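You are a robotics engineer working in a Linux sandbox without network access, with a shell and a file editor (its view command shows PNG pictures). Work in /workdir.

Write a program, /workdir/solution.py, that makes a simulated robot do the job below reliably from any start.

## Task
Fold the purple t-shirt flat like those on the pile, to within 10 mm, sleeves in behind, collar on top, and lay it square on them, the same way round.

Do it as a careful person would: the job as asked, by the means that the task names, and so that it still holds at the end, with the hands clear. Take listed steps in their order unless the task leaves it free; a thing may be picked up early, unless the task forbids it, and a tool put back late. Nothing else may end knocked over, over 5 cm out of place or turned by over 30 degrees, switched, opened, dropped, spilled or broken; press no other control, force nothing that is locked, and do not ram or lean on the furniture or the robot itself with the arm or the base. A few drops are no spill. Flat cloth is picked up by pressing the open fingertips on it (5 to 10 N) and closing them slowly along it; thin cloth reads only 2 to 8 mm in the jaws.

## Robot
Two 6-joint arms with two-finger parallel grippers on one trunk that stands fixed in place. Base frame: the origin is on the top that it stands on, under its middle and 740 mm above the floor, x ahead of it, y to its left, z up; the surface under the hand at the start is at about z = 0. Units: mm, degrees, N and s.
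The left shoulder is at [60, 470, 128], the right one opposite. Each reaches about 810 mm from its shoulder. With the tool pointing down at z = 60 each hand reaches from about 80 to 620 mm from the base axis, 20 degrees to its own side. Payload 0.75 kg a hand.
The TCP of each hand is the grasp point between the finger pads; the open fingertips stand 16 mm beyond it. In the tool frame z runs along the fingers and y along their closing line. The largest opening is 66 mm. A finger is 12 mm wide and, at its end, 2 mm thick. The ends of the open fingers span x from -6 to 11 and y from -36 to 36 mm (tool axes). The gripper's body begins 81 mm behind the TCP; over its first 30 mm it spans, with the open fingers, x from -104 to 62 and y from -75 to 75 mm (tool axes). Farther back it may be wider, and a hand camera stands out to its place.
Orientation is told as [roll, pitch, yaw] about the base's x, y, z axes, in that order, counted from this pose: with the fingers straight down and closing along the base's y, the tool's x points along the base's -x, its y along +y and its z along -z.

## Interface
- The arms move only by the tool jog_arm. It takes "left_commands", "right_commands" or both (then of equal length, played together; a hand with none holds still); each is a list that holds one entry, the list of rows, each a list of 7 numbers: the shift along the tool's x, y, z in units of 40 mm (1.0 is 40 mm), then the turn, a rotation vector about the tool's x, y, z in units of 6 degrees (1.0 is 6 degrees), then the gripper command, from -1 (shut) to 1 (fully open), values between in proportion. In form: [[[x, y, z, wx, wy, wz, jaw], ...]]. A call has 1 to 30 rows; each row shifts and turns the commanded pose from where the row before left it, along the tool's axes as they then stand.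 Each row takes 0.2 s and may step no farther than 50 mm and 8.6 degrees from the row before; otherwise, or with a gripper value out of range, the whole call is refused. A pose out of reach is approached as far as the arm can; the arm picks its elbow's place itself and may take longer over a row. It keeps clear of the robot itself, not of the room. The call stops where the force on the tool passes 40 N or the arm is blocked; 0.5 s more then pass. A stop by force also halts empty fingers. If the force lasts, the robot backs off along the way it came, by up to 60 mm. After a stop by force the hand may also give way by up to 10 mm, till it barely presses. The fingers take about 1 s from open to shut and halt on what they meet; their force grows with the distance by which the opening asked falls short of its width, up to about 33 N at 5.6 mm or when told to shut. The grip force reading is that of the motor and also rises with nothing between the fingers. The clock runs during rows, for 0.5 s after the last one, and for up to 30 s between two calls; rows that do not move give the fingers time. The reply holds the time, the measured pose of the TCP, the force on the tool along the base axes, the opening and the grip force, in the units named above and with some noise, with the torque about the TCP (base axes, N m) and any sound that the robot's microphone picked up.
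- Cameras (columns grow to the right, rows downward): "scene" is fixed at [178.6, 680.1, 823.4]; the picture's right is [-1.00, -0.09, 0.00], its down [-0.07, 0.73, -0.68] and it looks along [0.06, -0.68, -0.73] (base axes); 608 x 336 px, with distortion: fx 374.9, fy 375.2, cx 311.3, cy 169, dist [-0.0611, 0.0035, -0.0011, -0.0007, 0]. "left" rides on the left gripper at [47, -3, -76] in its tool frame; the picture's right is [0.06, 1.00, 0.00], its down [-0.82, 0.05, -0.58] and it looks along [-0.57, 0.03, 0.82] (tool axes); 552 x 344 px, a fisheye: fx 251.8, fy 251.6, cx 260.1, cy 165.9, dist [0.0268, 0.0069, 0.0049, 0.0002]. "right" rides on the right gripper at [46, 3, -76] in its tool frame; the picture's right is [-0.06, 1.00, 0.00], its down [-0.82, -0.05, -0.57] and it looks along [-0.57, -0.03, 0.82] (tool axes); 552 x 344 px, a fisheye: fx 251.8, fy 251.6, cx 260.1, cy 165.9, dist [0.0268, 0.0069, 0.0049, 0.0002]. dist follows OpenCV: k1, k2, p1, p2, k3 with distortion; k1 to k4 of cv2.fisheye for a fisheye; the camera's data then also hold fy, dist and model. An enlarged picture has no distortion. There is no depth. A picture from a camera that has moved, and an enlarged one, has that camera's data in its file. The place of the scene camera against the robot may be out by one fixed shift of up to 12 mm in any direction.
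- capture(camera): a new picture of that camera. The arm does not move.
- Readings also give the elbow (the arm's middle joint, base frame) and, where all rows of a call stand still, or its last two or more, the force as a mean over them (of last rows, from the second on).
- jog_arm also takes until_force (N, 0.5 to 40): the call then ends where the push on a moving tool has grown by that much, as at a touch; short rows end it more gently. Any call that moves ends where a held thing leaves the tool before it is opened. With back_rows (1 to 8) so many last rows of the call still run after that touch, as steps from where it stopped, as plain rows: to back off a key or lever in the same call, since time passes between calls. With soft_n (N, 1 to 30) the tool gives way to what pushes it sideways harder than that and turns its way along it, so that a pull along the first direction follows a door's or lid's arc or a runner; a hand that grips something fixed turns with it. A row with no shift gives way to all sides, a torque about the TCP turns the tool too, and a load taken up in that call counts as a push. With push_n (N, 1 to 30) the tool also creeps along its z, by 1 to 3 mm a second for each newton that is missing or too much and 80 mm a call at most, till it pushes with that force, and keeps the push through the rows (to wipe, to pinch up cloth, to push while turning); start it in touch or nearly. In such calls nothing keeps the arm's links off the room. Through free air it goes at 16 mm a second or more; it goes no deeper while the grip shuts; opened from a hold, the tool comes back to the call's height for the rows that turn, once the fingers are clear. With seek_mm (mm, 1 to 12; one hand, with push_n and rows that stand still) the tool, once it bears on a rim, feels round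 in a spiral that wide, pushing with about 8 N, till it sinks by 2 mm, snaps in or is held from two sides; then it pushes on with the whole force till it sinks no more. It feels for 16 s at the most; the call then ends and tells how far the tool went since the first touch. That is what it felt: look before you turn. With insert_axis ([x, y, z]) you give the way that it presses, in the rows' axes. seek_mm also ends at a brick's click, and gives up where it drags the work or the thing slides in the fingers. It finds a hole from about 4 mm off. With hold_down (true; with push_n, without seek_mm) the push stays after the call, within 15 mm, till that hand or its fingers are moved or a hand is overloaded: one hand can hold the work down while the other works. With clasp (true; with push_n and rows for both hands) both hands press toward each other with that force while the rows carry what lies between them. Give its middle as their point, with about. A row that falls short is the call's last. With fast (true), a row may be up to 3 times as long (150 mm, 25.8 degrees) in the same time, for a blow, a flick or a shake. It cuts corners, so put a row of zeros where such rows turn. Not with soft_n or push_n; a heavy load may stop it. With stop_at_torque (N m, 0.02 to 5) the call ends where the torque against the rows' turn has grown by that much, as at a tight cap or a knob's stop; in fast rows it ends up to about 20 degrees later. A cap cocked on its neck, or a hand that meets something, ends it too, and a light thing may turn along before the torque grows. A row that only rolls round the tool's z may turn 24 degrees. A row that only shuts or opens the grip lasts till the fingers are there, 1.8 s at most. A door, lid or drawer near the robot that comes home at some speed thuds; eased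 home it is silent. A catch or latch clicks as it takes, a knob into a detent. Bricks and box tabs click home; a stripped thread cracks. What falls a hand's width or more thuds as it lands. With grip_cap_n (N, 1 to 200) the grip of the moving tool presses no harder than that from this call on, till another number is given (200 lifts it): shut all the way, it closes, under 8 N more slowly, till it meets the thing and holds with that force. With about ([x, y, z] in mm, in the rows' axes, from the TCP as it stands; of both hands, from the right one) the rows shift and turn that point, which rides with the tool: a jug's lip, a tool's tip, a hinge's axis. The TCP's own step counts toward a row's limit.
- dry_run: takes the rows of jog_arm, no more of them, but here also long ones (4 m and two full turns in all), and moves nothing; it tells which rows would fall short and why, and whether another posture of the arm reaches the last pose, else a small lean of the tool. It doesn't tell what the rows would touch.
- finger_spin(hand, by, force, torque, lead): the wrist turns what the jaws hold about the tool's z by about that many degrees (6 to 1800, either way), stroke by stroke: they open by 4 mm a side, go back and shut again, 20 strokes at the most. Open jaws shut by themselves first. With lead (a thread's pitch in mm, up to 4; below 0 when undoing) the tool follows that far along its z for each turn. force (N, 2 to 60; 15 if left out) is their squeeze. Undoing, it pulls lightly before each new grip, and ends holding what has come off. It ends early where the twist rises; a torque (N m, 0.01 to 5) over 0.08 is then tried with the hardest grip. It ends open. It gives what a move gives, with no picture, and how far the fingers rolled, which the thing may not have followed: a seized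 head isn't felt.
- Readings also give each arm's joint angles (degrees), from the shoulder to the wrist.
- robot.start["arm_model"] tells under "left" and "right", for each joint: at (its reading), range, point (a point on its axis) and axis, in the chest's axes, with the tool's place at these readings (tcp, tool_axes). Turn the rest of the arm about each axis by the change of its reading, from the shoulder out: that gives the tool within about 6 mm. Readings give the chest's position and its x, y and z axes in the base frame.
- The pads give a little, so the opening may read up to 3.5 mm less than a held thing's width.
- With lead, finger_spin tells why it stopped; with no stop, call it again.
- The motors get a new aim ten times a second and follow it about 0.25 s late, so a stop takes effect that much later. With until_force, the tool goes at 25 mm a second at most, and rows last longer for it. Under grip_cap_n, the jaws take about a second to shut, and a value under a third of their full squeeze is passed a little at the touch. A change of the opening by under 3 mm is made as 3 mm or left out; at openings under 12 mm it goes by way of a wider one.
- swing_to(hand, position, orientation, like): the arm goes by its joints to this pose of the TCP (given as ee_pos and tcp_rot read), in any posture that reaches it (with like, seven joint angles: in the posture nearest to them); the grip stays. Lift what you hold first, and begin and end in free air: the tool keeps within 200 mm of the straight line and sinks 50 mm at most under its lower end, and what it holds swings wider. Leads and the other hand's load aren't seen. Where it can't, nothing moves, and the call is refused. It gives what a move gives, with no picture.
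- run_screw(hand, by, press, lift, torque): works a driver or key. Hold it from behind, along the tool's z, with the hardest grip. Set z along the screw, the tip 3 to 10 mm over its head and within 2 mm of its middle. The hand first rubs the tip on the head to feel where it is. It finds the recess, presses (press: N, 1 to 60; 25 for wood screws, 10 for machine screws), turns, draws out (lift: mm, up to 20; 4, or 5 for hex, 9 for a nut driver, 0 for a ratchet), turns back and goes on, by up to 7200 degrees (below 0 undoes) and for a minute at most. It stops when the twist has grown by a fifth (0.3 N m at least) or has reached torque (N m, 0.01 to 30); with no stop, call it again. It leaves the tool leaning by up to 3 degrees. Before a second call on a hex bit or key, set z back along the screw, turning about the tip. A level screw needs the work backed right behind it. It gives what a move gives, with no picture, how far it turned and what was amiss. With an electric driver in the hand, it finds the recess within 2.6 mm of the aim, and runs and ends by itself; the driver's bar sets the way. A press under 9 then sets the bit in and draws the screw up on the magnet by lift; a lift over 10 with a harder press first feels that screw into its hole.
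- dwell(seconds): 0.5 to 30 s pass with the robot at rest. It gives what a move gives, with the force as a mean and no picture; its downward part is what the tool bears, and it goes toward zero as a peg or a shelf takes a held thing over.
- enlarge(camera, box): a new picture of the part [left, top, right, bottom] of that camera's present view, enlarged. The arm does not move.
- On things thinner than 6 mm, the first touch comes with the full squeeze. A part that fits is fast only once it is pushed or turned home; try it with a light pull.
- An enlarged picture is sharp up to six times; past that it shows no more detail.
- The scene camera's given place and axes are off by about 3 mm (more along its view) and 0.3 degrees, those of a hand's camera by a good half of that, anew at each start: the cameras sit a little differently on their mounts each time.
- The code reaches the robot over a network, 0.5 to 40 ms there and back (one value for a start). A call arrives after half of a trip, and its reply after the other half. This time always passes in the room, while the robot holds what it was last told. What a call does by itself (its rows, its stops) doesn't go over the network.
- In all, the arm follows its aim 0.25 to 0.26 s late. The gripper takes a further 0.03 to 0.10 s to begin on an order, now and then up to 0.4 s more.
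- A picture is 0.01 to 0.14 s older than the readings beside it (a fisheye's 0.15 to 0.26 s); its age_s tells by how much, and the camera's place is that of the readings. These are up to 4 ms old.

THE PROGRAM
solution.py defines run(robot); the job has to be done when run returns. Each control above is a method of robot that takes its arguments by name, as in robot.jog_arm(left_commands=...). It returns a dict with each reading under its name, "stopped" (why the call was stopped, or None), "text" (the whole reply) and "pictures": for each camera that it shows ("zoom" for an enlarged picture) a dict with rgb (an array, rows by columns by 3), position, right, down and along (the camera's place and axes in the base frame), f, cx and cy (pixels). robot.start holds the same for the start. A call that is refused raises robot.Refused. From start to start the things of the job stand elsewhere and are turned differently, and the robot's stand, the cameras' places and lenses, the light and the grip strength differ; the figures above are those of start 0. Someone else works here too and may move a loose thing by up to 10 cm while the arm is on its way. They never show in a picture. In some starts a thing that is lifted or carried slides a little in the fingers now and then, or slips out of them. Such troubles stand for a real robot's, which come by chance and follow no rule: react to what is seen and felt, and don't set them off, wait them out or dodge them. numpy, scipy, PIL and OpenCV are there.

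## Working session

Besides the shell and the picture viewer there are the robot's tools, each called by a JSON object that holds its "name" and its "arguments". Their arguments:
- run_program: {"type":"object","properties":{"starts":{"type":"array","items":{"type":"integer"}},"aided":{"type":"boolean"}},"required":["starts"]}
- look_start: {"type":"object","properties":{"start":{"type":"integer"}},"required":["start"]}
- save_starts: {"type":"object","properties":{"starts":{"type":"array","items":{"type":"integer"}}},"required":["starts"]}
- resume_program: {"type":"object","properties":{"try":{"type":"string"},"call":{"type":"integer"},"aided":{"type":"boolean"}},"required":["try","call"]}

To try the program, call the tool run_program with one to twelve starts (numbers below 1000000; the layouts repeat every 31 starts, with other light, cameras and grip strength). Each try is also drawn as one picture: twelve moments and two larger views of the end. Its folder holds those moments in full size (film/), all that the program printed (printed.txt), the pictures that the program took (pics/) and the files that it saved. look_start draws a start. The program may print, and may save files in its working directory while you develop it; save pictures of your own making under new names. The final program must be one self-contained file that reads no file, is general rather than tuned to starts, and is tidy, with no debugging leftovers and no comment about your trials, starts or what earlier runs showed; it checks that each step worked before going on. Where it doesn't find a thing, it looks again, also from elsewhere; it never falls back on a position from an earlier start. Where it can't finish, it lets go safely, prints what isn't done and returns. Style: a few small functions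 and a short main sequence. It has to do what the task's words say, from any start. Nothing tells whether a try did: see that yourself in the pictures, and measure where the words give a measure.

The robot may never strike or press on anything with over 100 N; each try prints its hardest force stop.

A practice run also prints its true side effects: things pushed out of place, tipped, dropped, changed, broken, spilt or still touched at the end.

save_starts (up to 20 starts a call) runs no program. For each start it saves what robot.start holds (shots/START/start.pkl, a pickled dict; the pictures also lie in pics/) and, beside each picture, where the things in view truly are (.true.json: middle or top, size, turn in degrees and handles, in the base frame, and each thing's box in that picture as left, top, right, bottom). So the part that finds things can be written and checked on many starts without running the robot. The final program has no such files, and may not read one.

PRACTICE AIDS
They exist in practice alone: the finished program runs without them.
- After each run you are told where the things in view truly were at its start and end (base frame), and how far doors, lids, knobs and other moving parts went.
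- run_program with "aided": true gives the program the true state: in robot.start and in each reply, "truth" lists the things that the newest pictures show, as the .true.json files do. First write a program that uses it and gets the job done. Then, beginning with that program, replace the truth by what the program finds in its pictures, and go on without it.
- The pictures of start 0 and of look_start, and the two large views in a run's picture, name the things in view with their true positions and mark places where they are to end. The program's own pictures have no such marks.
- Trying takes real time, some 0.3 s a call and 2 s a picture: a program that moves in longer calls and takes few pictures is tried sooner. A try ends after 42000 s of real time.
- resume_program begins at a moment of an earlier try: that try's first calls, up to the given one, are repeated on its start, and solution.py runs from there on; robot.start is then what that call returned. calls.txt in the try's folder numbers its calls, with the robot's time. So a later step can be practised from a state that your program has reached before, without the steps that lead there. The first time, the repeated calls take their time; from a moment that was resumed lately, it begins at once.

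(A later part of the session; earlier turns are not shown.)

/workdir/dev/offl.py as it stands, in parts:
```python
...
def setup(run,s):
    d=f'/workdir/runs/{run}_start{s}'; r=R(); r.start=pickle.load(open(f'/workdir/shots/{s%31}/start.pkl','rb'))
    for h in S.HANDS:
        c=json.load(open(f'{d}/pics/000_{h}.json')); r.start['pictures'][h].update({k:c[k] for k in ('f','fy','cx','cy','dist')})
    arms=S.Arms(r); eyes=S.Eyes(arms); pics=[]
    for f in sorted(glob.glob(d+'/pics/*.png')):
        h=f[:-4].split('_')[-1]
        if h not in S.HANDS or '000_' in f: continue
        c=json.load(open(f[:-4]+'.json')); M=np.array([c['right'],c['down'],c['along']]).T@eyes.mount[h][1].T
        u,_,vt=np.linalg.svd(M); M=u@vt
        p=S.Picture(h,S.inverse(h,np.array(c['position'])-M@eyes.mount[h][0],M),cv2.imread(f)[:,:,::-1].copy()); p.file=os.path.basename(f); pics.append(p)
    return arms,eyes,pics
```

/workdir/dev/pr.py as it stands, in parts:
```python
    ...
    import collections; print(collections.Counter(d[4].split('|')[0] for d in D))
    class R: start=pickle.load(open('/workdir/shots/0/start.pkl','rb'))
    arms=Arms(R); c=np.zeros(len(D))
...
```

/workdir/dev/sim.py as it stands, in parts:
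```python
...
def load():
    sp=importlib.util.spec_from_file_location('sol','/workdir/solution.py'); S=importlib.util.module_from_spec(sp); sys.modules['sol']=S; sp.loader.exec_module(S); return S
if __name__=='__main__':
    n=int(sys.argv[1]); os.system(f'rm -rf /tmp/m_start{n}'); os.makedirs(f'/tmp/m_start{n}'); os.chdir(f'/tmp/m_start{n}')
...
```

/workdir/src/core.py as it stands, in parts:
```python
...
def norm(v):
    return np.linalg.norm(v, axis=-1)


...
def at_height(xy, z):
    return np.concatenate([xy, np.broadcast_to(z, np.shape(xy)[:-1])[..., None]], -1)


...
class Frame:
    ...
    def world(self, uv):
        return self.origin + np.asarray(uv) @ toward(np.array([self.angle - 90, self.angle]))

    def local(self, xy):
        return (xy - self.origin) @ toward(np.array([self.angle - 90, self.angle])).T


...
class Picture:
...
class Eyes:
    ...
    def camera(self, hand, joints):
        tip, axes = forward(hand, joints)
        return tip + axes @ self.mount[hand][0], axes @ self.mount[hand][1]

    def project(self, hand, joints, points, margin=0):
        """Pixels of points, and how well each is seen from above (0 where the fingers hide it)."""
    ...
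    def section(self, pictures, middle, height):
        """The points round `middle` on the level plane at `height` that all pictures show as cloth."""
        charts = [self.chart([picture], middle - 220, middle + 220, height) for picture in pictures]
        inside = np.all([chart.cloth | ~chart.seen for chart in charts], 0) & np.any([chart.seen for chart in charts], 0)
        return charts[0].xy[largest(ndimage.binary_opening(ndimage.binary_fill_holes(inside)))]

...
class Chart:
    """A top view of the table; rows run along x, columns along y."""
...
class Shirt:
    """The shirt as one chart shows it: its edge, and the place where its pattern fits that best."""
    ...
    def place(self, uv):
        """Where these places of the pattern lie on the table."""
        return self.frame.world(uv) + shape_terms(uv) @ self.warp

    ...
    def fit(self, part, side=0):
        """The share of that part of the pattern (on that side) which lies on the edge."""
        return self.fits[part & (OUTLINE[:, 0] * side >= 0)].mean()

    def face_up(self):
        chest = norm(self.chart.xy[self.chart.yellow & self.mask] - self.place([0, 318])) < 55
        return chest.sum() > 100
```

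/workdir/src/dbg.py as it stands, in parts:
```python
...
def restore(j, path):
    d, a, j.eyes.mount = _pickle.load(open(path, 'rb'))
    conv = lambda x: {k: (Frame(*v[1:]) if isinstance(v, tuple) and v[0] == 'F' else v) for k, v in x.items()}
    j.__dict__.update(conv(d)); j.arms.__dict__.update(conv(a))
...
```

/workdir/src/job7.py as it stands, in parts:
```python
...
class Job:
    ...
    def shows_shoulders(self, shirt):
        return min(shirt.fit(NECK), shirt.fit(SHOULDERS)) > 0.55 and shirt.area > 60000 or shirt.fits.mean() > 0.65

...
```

View /tmp/a.png

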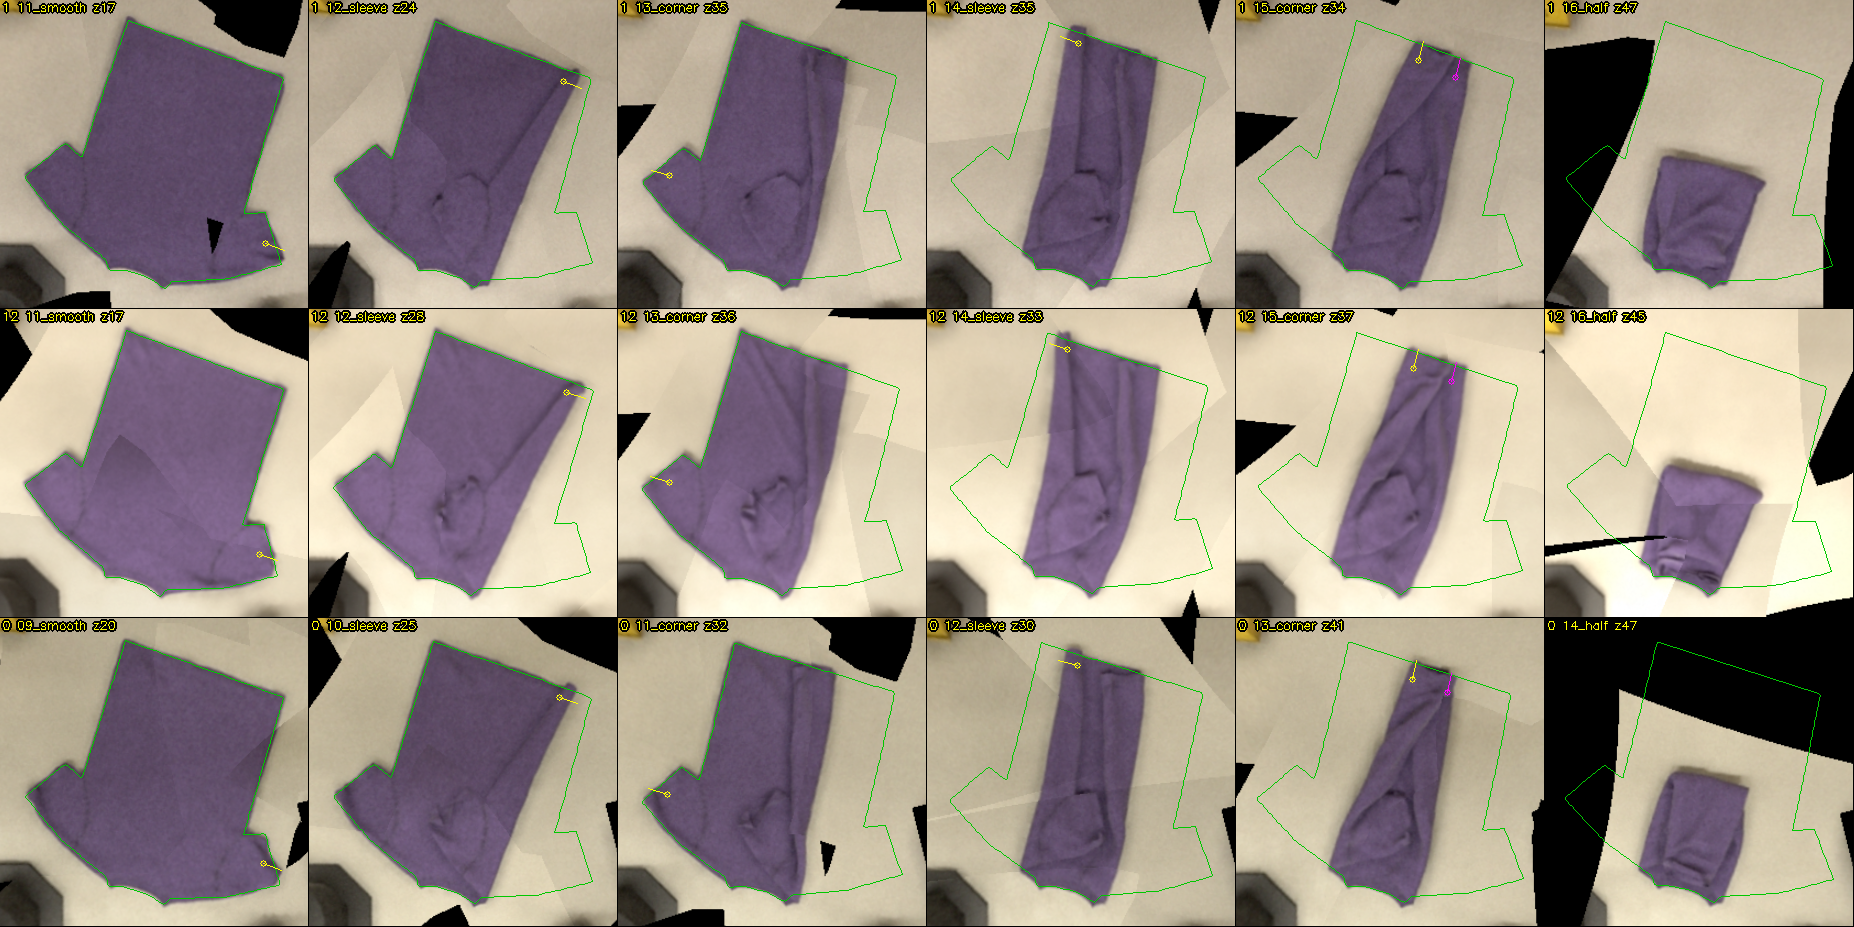

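```bash
cd /workdir/dev; cat > hull.py <<'E'
import sys,glob,pickle,numpy as np,cv2,sim,re,os
S=sim.load()
def ends(run,starts):
    for s in starts:
        d=f'/workdir/runs/{run}_start{s}'
        for f in sorted(glob.glob(d+'/c*_end.pkl')):
            c=pickle.load(open(f,'rb')); k=os.path.basename(f)[1:3]
            class R: start=pickle.load(open(f'/workdir/shots/0/start.pkl','rb'))
            R.start=dict(R.start); j=S.Job(R)
            import json
            for h in S.HANDS:
                J=json.load(open(f'{d}/pics/000_{h}.json')) if os.path.exists(f'{d}/pics/000_{h}.json') else json.load(open(sorted(glob.glob(f'{d}/pics/*_{h}.json'))[0]))
                j.eyes.lens[h]={**J,'f':J.get('f',J.get('fx'))}
            S.restore(j,f"{d}/s{c['call']}.state")
            yield s,k,c,j,[S.Picture(*p) for p in pickle.load(open(f'{d}/p{k}.pkl','rb'))]
if __name__=='__main__':
    ims=[]
    for s,k,c,j,P in ends(sys.argv[1],sys.argv[2:]):
        pile,top=j.arms.pile,j.arms.pile_top; sc=1.3
        px=lambda uv:np.c_[(uv[:,0]+140)*sc,(150-uv[:,1])*sc].round().astype(np.int32)
        row=[]
        for p in P:
            cam=j.eyes.camera(p.hand,p.joints+j.arms.offset[p.hand])[0]; row.append((np.r_[pile.local(cam[:2]),cam[2]]).round().astype(int).tolist())
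        print(s,k,'cams',row,'neck',pile.local(np.array(c['truth']['neck'][:2])).round(),c['truth']['neck'][2]-62)
        uu,vv=np.meshgrid(np.arange(280*sc)/sc-140,150-np.arange(300*sc)/sc); W=pile.world(np.stack([uu,vv],-1))
        # stitched by nearest camera
        best=np.full(uu.shape,1e9); im=np.zeros((*uu.shape,3),np.uint8)
        for p in P:
            q=p.joints+j.arms.offset[p.hand]; pix,qu=j.eyes.project(p.hand,q,S.at_height(W.reshape(-1,2),top+12)); cam=j.eyes.camera(p.hand,q)[0]
            dist=np.where(qu>0,S.norm(W.reshape(-1,2)-cam[:2]),1e9).reshape(uu.shape); m=dist<best
            im[m]=cv2.remap(p.rgb,pix.reshape(*uu.shape,2).astype(np.float32),None,cv2.INTER_LINEAR)[m][:,::-1]; best[m]=dist[m]
        for dz,col in ((-30,(255,255,255)),(0,(0,0,255)),(7,(0,255,255)),(13,(0,255,0)),(22,(255,200,0)),(32,(255,0,255))):
            pts=j.eyes.section(P,pile.origin,top+dz)
            if len(pts)<10: continue
            L=pile.local(pts); print('   dz',dz,'u',np.round([L[:,0].min(),L[:,0].max()]),'v',np.round([L[:,1].min(),L[:,1].max()]),'size',np.round(np.ptp(L,axis=0)+1),'fill %.2f'%(len(L)*4/np.prod(np.ptp(L,axis=0)+1)))
            m=np.zeros(uu.shape,np.uint8); 
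            for x in px(L): cv2.circle(m,tuple(x),2,1,-1)
            if dz in (0,13,32): cv2.polylines(im,cv2.findContours(cv2.erode(m,None),cv2.RETR_EXTERNAL,cv2.CHAIN_APPROX_NONE)[0],True,col,1)
        cv2.circle(im,tuple(px(pile.local(np.array([c['truth']['neck'][:2]])))[0]),3,(255,255,255),-1)
        cv2.polylines(im,[px(np.array([[1,1],[1,-1],[-1,-1],[-1,1]])*[94.5,114.5])],True,(0,0,0),1)
        cv2.putText(im,f'{s} {k} z{c["truth"]["top_z"]:.0f}',(2,12),0,0.5,(0,255,255),1); ims.append(im)
    nc=5
    while len(ims)%nc: ims.append(np.zeros_like(ims[0]))
    cv2.imwrite('/tmp/a.png',np.vstack([np.hstack(ims[i:i+nc]) for i in range(0,len(ims),nc)]))
E
ls ../runs/017_start0/pics | head -4; cat $(ls ../runs/017_start0/pics/*right.json | head -1) | head -c 600; echo; python hull.py 017 0 1 12 9 6
```

```text
000_left.json
000_left.png
000_right.json
000_right.png
{"position": [349.3, -465.5, 278.5], "right": [0.0601, 0.9982, -0.0043], "down": [0.8297, -0.0475, 0.5563], "along": [0.5551, -0.037, -0.831], "f": 251.8, "cx": 260.1, "cy": 165.9, "fy": 251.6, "dist": [0.0268, 0.0069, 0.0049, 0.0002], "model": "fisheye", "age_s": 0.185}
0 16 cams [[-97, 30, 486], [8, 219, 360], [196, -10, 440], [-18, 101, 377], [9, -111, 386], [-15, -248, 461], [101, 4, 372], [-71, 11, 341]] neck [  2. 119.] 1.0
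   dz 0 u [-93.  94.] v [-114.  126.] size [188. 242.] fill 0.73
   dz 7 u [-93.  93.] v [-112.  123.] size [188. 236.] fill 0.55
   dz 13 u [-92.  92.] v [-110.  119.] size [185. 230.] fill 0.55
   dz 22 u [-85.  89.] v [-108.  109.] size [175. 218.] fill 0.71
   dz 32 u [-76.  85.] v [-100.  101.] size [163. 202.] fill 0.73
1 18 cams [[-220, 38, 436], [-45, 211, 397], [-87, 1, 350], [89, -4, 426], [17, 105, 382], [-3, -106, 407], [201, -25, 369], [-7, -204, 354]] neck [ 19. 106.] 2.0
   dz -30 u [-91. 111.] v [-126.  113.] size [203. 239.] fill 0.80
   dz 0 u [-95. 109.] v [-124.  113.] size [205. 238.] fill 0.87
   dz 7 u [-95. 110.] v [-124.  105.] size [206. 230.] fill 0.86
   dz 13 u [-96. 109.] v [-124.   99.] size [206. 224.] fill 0.85
   dz 22 u [-94. 106.] v [-122.   89.] size [202. 212.] fill 0.83
   dz 32 u [-87.  97.] v [-116.   79.] size [184. 196.] fill 0.83
12 18 cams [[-89, 4, 380], [173, 39, 462], [91, -1, 330], [-188, -28, 324], [10, -109, 395], [17, 95, 380], [7, 206, 373], [-32, -227, 338]] neck [ 17. 111.] 2.0
   dz -30 u [-96.  94.] v [-63. 119.] size [191. 184.] fill 0.55
   dz 0 u [-96.  94.] v [-113.  115.] size [191. 229.] fill 0.64
   dz 7 u [-95.  93.] v [-113.  109.] size [189. 223.] fill 0.63
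   dz 13 u [-94.  92.] v [-111.  106.] size [187. 218.] fill 0.64
   dz 22 u [-91.  89.] v [-108.   96.] size [181. 205.] fill 0.79
   dz 32 u [-85.  80.] v [-97.  84.] size [166. 182.] fill 0.78
9 16 cams [[25, -239, 420], [-74, 8, 347], [100, 6, 377], [6, -114, 388], [-19, 99, 382], [221, 4, 346], [-185, -42, 420], [21, 216, 366]] neck [  7. 118.] -1.0
   dz -30 u [-93.  88.] v [ -3. 125.] size [182. 129.] fill 0.39
   dz 0 u [-103.   83.] v [-113.  120.] size [187. 234.] fill 0.44
   dz 7 u [-102.   82.] v [-112.  118.] size [185. 231.] fill 0.45
   dz 13 u [-99.  81.] v [-111.  111.] size [181. 223.] fill 0.48
   dz 22 u [-91.  74.] v [-109.  102.] size [166. 212.] fill 0.51
   dz 32 u [-79.  67.] v [-102.   91.] size [147. 195.] fill 0.53
6 14 cams [[-9, -206, 397], [-25, 266, 377], [0, 99, 378], [-83, 3, 364], [170, -23, 376], [10, -104, 392], [60, 5, 358], [-183, -4, 350]] neck [ 57. 126.] -31.0
   dz -30 u [-120.  123.] v [-45. 137.] size [244. 182.] fill 0.73
   dz 0 u [-123.  109.] v [-110.  122.] size [232. 233.] fill 0.57
   dz 7 u [-120.  104.] v [-108.  118.] size [224. 227.] fill 0.58
   dz 13 u [-114.  100.] v [-106.  112.] size [215. 219.] fill 0.58
   dz 22 u [-105.   96.] v [-103.  103.] size [202. 207.] fill 0.76
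   dz 32 u [-95.  87.] v [-90.  93.] size [183. 184.] fill 0.76
```

View /tmp/a.png

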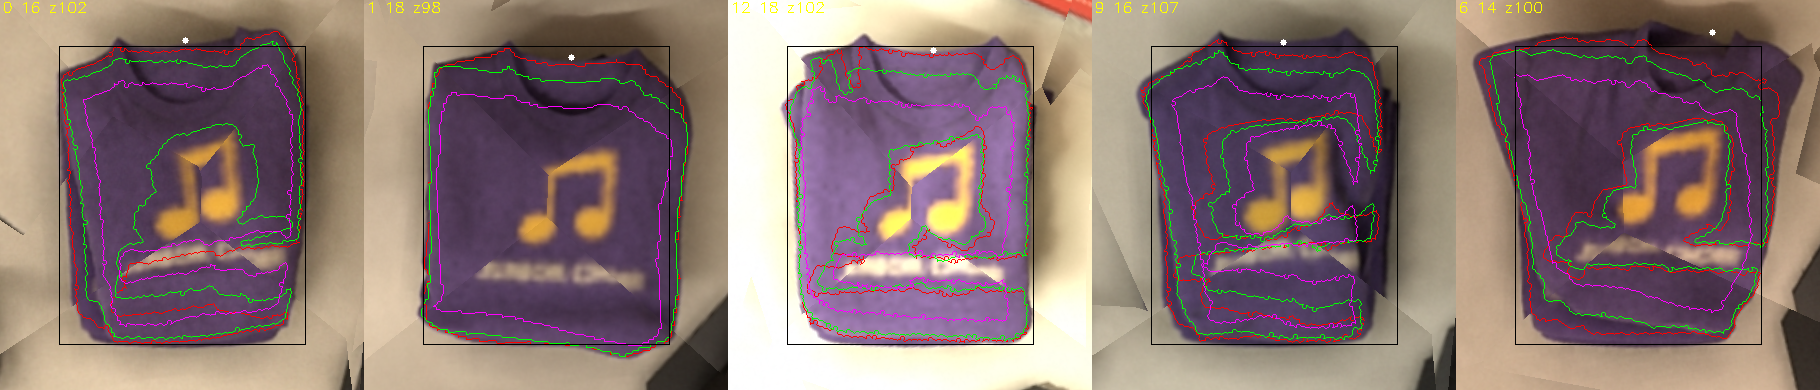

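```bash
cd /workdir/dev; cat > shl.py <<'E'
import sys,glob,pickle,numpy as np,sim,os
S=sim.load(); out=[]
for run in sys.argv[1:]:
  for f in sorted(glob.glob(f'/workdir/runs/{run}_start*/c*_corners.pkl')):
    c=pickle.load(open(f,'rb')); t=c['truth']
    if not t or c.get('cell',2)!=2: continue
    sh=S.Shirt(S.Chart(c['corner'],c['rgb'],c['seen'])); P=np.array(t['own_corners'])[:,:2]
    dn=S.norm(sh.place([0,425])-t['neck'][:2]); cu=sh.place([[-235,315],[235,315]])
    a,b=S.norm(cu-P[2:]),S.norm(cu-P[:1:-1]); d=a if a.sum()<b.sum() else b
    dist=sh.tree.query(sh.place([[-140,387],[140,387]]))[0]
    out.append((sh.fits.mean(),f"{f[14:17]}/{f.split('start')[1].split('/')[0]:>2}/{os.path.basename(f)[1:3]} all {sh.fits.mean():.2f} neck {sh.fit(S.NECK):.2f} sh {sh.fit(S.SHOULDERS,-1):.2f} {sh.fit(S.SHOULDERS,1):.2f} area {sh.area/1000:.0f} up {int(sh.face_up())} rule {int(S.Job.shows_shoulders(None,sh))} gap {dist.round()} | neck err {dn:.0f} cuffs {d.round()} {'down' if a.sum()<b.sum() else 'UP'}"))
for o in sorted(out): print(o[1])
E
time python shl.py 014 015 016 017
```

```text
016/20/05 all 0.21 neck 0.73 sh 0.00 1.00 area 61 up 0 rule 0 gap [29.  2.] | neck err 190 cuffs [142. 237.] down
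016/26/11 all 0.27 neck 0.97 sh 0.92 0.83 area 41 up 0 rule 0 gap [4. 9.] | neck err 159 cuffs [153. 180.] down
017/26/09 all 0.27 neck 1.00 sh 1.00 1.00 area 57 up 0 rule 0 gap [2. 3.] | neck err 4 cuffs [105.  15.] down
017/24/18 all 0.27 neck 0.53 sh 0.00 1.00 area 64 up 0 rule 0 gap [21.  1.] | neck err 135 cuffs [171. 146.] UP
016/20/09 all 0.28 neck 1.00 sh 1.00 0.42 area 59 up 0 rule 0 gap [ 2. 20.] | neck err 160 cuffs [216. 230.] down
017/26/05 all 0.29 neck 0.67 sh 0.33 1.00 area 58 up 0 rule 0 gap [7. 6.] | neck err 325 cuffs [222. 353.] down
016/ 9/10 all 0.29 neck 0.00 sh 0.00 0.00 area 54 up 0 rule 0 gap [ 47. 219.] | neck err 171 cuffs [ 74. 435.] down
016/26/08 all 0.32 neck 0.67 sh 0.50 0.92 area 35 up 0 rule 0 gap [2. 8.] | neck err 102 cuffs [35. 45.] down
017/27/09 all 0.33 neck 0.80 sh 1.00 1.00 area 52 up 1 rule 0 gap [3. 1.] | neck err 10 cuffs [20. 39.] UP
016/27/12 all 0.34 neck 0.80 sh 0.00 1.00 area 65 up 0 rule 0 gap [19.  1.] | neck err 15 cuffs [127.  11.] down
016/27/14 all 0.34 neck 0.00 sh 0.00 0.00 area 53 up 0 rule 0 gap [240.  69.] | neck err 279 cuffs [311. 274.] UP
017/14/05 all 0.34 neck 0.00 sh 0.00 0.00 area 61 up 0 rule 0 gap [210.  21.] | neck err 164 cuffs [449.  73.] UP
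016/ 6/05 all 0.34 neck 0.30 sh 0.00 1.00 area 72 up 0 rule 0 gap [158.   4.] | neck err 75 cuffs [426.  38.] UP
016/ 9/05 all 0.34 neck 0.00 sh 0.00 0.00 area 77 up 0 rule 0 gap [195.   5.] | neck err 185 cuffs [435.  12.] UP
017/27/11 all 0.35 neck 0.67 sh 0.75 0.08 area 61 up 0 rule 0 gap [17. 52.] | neck err 173 cuffs [272. 160.] down
017/20/15 all 0.37 neck 0.97 sh 1.00 1.00 area 64 up 0 rule 1 gap [2. 3.] | neck err 8 cuffs [12. 53.] down
016/ 6/07 all 0.40 neck 0.07 sh 1.00 0.00 area 69 up 0 rule 0 gap [ 1. 51.] | neck err 93 cuffs [13. 49.] UP
016/ 1/05 all 0.41 neck 0.87 sh 0.67 1.00 area 74 up 0 rule 1 gap [19.  1.] | neck err 10 cuffs [112.  10.] down
016/27/05 all 0.41 neck 0.77 sh 0.75 1.00 area 69 up 0 rule 1 gap [17.  2.] | neck err 12 cuffs [86. 13.] down
017/21/05 all 0.42 neck 0.73 sh 0.25 1.00 area 78 up 0 rule 1 gap [4. 2.] | neck err 16 cuffs [58.  4.] down
017/ 1/05 all 0.43 neck 0.80 sh 0.58 1.00 area 76 up 0 rule 1 gap [7. 2.] | neck err 10 cuffs [71. 13.] down
016/14/05 all 0.44 neck 0.73 sh 0.17 1.00 area 77 up 0 rule 1 gap [7. 1.] | neck err 14 cuffs [53. 12.] down
017/ 6/20 all 0.44 neck 0.97 sh 0.75 1.00 area 79 up 0 rule 1 gap [14.  2.] | neck err 5 cuffs [89. 11.] down
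016/24/05 all 0.45 neck 0.77 sh 0.67 1.00 area 71 up 0 rule 1 gap [11.  2.] | neck err 5 cuffs [104.  15.] down
017/ 3/05 all 0.46 neck 1.00 sh 0.92 1.00 area 81 up 0 rule 1 gap [5. 1.] | neck err 4 cuffs [88. 10.] down
016/27/16 all 0.46 neck 1.00 sh 0.67 1.00 area 79 up 0 rule 1 gap [15.  3.] | neck err 3 cuffs [182.  16.] down
016/ 3/05 all 0.47 neck 0.93 sh 1.00 1.00 area 70 up 0 rule 1 gap [2. 1.] | neck err 3 cuffs [125.  16.] down
017/ 0/05 all 0.47 neck 0.73 sh 0.58 1.00 area 73 up 0 rule 1 gap [5. 3.] | neck err 17 cuffs [104.  14.] down
016/ 0/05 all 0.47 neck 0.70 sh 0.33 1.00 area 77 up 0 rule 1 gap [5. 2.] | neck err 19 cuffs [69. 18.] down
016/ 1/08 all 0.47 neck 0.57 sh 1.00 1.00 area 73 up 1 rule 1 gap [4. 3.] | neck err 33 cuffs [ 9. 54.] UP
017/ 0/20 all 0.48 neck 1.00 sh 1.00 1.00 area 76 up 1 rule 1 gap [4. 2.] | neck err 6 cuffs [157.  10.] UP
017/12/05 all 0.48 neck 0.93 sh 1.00 1.00 area 80 up 0 rule 1 gap [3. 2.] | neck err 7 cuffs [73. 11.] down
016/24/14 all 0.48 neck 0.00 sh 0.00 0.00 area 99 up 0 rule 0 gap [ 55. 100.] | neck err 232 cuffs [ 15. 108.] UP
017/20/07 all 0.49 neck 0.53 sh 1.00 0.50 area 76 up 1 rule 0 gap [ 2. 12.] | neck err 60 cuffs [22. 42.] UP
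016/ 9/12 all 0.49 neck 0.50 sh 1.00 1.00 area 85 up 1 rule 0 gap [0. 3.] | neck err 13 cuffs [98. 19.] UP
016/12/05 all 0.49 neck 1.00 sh 1.00 1.00 area 81 up 0 rule 1 gap [4. 3.] | neck err 7 cuffs [84. 11.] down
017/21/23 all 0.49 neck 0.80 sh 1.00 0.75 area 83 up 0 rule 1 gap [ 2. 15.] | neck err 23 cuffs [  8. 127.] down
017/24/11 all 0.49 neck 0.87 sh 1.00 0.92 area 81 up 1 rule 1 gap [2. 2.] | neck err 12 cuffs [10. 82.] UP
017/21/19 all 0.50 neck 0.57 sh 1.00 0.75 area 81 up 0 rule 1 gap [0. 6.] | neck err 77 cuffs [ 19. 132.] down
017/27/05 all 0.50 neck 0.50 sh 0.67 1.00 area 87 up 0 rule 0 gap [2. 1.] | neck err 28 cuffs [24. 17.] down
016/21/05 all 0.51 neck 0.90 sh 1.00 1.00 area 85 up 0 rule 1 gap [2. 0.] | neck err 14 cuffs [71.  8.] down
017/ 9/05 all 0.51 neck 0.97 sh 0.67 1.00 area 80 up 0 rule 1 gap [19.  3.] | neck err 2 cuffs [101.  15.] down
016/20/11 all 0.53 neck 0.77 sh 1.00 1.00 area 86 up 0 rule 1 gap [2. 2.] | neck err 12 cuffs [22. 18.] down
016/ 1/10 all 0.54 neck 0.97 sh 1.00 1.00 area 86 up 0 rule 1 gap [1. 1.] | neck err 6 cuffs [13. 86.] down
016/ 6/09 all 0.54 neck 1.00 sh 1.00 1.00 area 87 up 0 rule 1 gap [1. 1.] | neck err 4 cuffs [12. 73.] down
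017/14/07 all 0.55 neck 0.00 sh 0.00 0.00 area 93 up 0 rule 0 gap [95. 96.] | neck err 237 cuffs [12. 53.] UP
017/14/16 all 0.56 neck 0.83 sh 1.00 0.92 area 88 up 0 rule 1 gap [1. 2.] | neck err 12 cuffs [10. 13.] down
016/ 0/10 all 0.58 neck 0.73 sh 0.92 1.00 area 94 up 0 rule 1 gap [2. 0.] | neck err 15 cuffs [22. 20.] down
017/12/22 all 0.60 neck 0.90 sh 1.00 1.00 area 88 up 1 rule 1 gap [3. 2.] | neck err 11 cuffs [27.  8.] UP
017/27/14 all 0.60 neck 0.80 sh 1.00 1.00 area 93 up 1 rule 1 gap [2. 1.] | neck err 14 cuffs [22. 23.] UP
017/ 6/05 all 0.60 neck 0.73 sh 1.00 1.00 area 97 up 0 rule 1 gap [1. 1.] | neck err 14 cuffs [30. 16.] down
017/ 3/21 all 0.64 neck 1.00 sh 1.00 1.00 area 99 up 0 rule 1 gap [3. 2.] | neck err 7 cuffs [12. 15.] down
real	0m11.808s
user	0m11.896s
sys	0m0.088s
```

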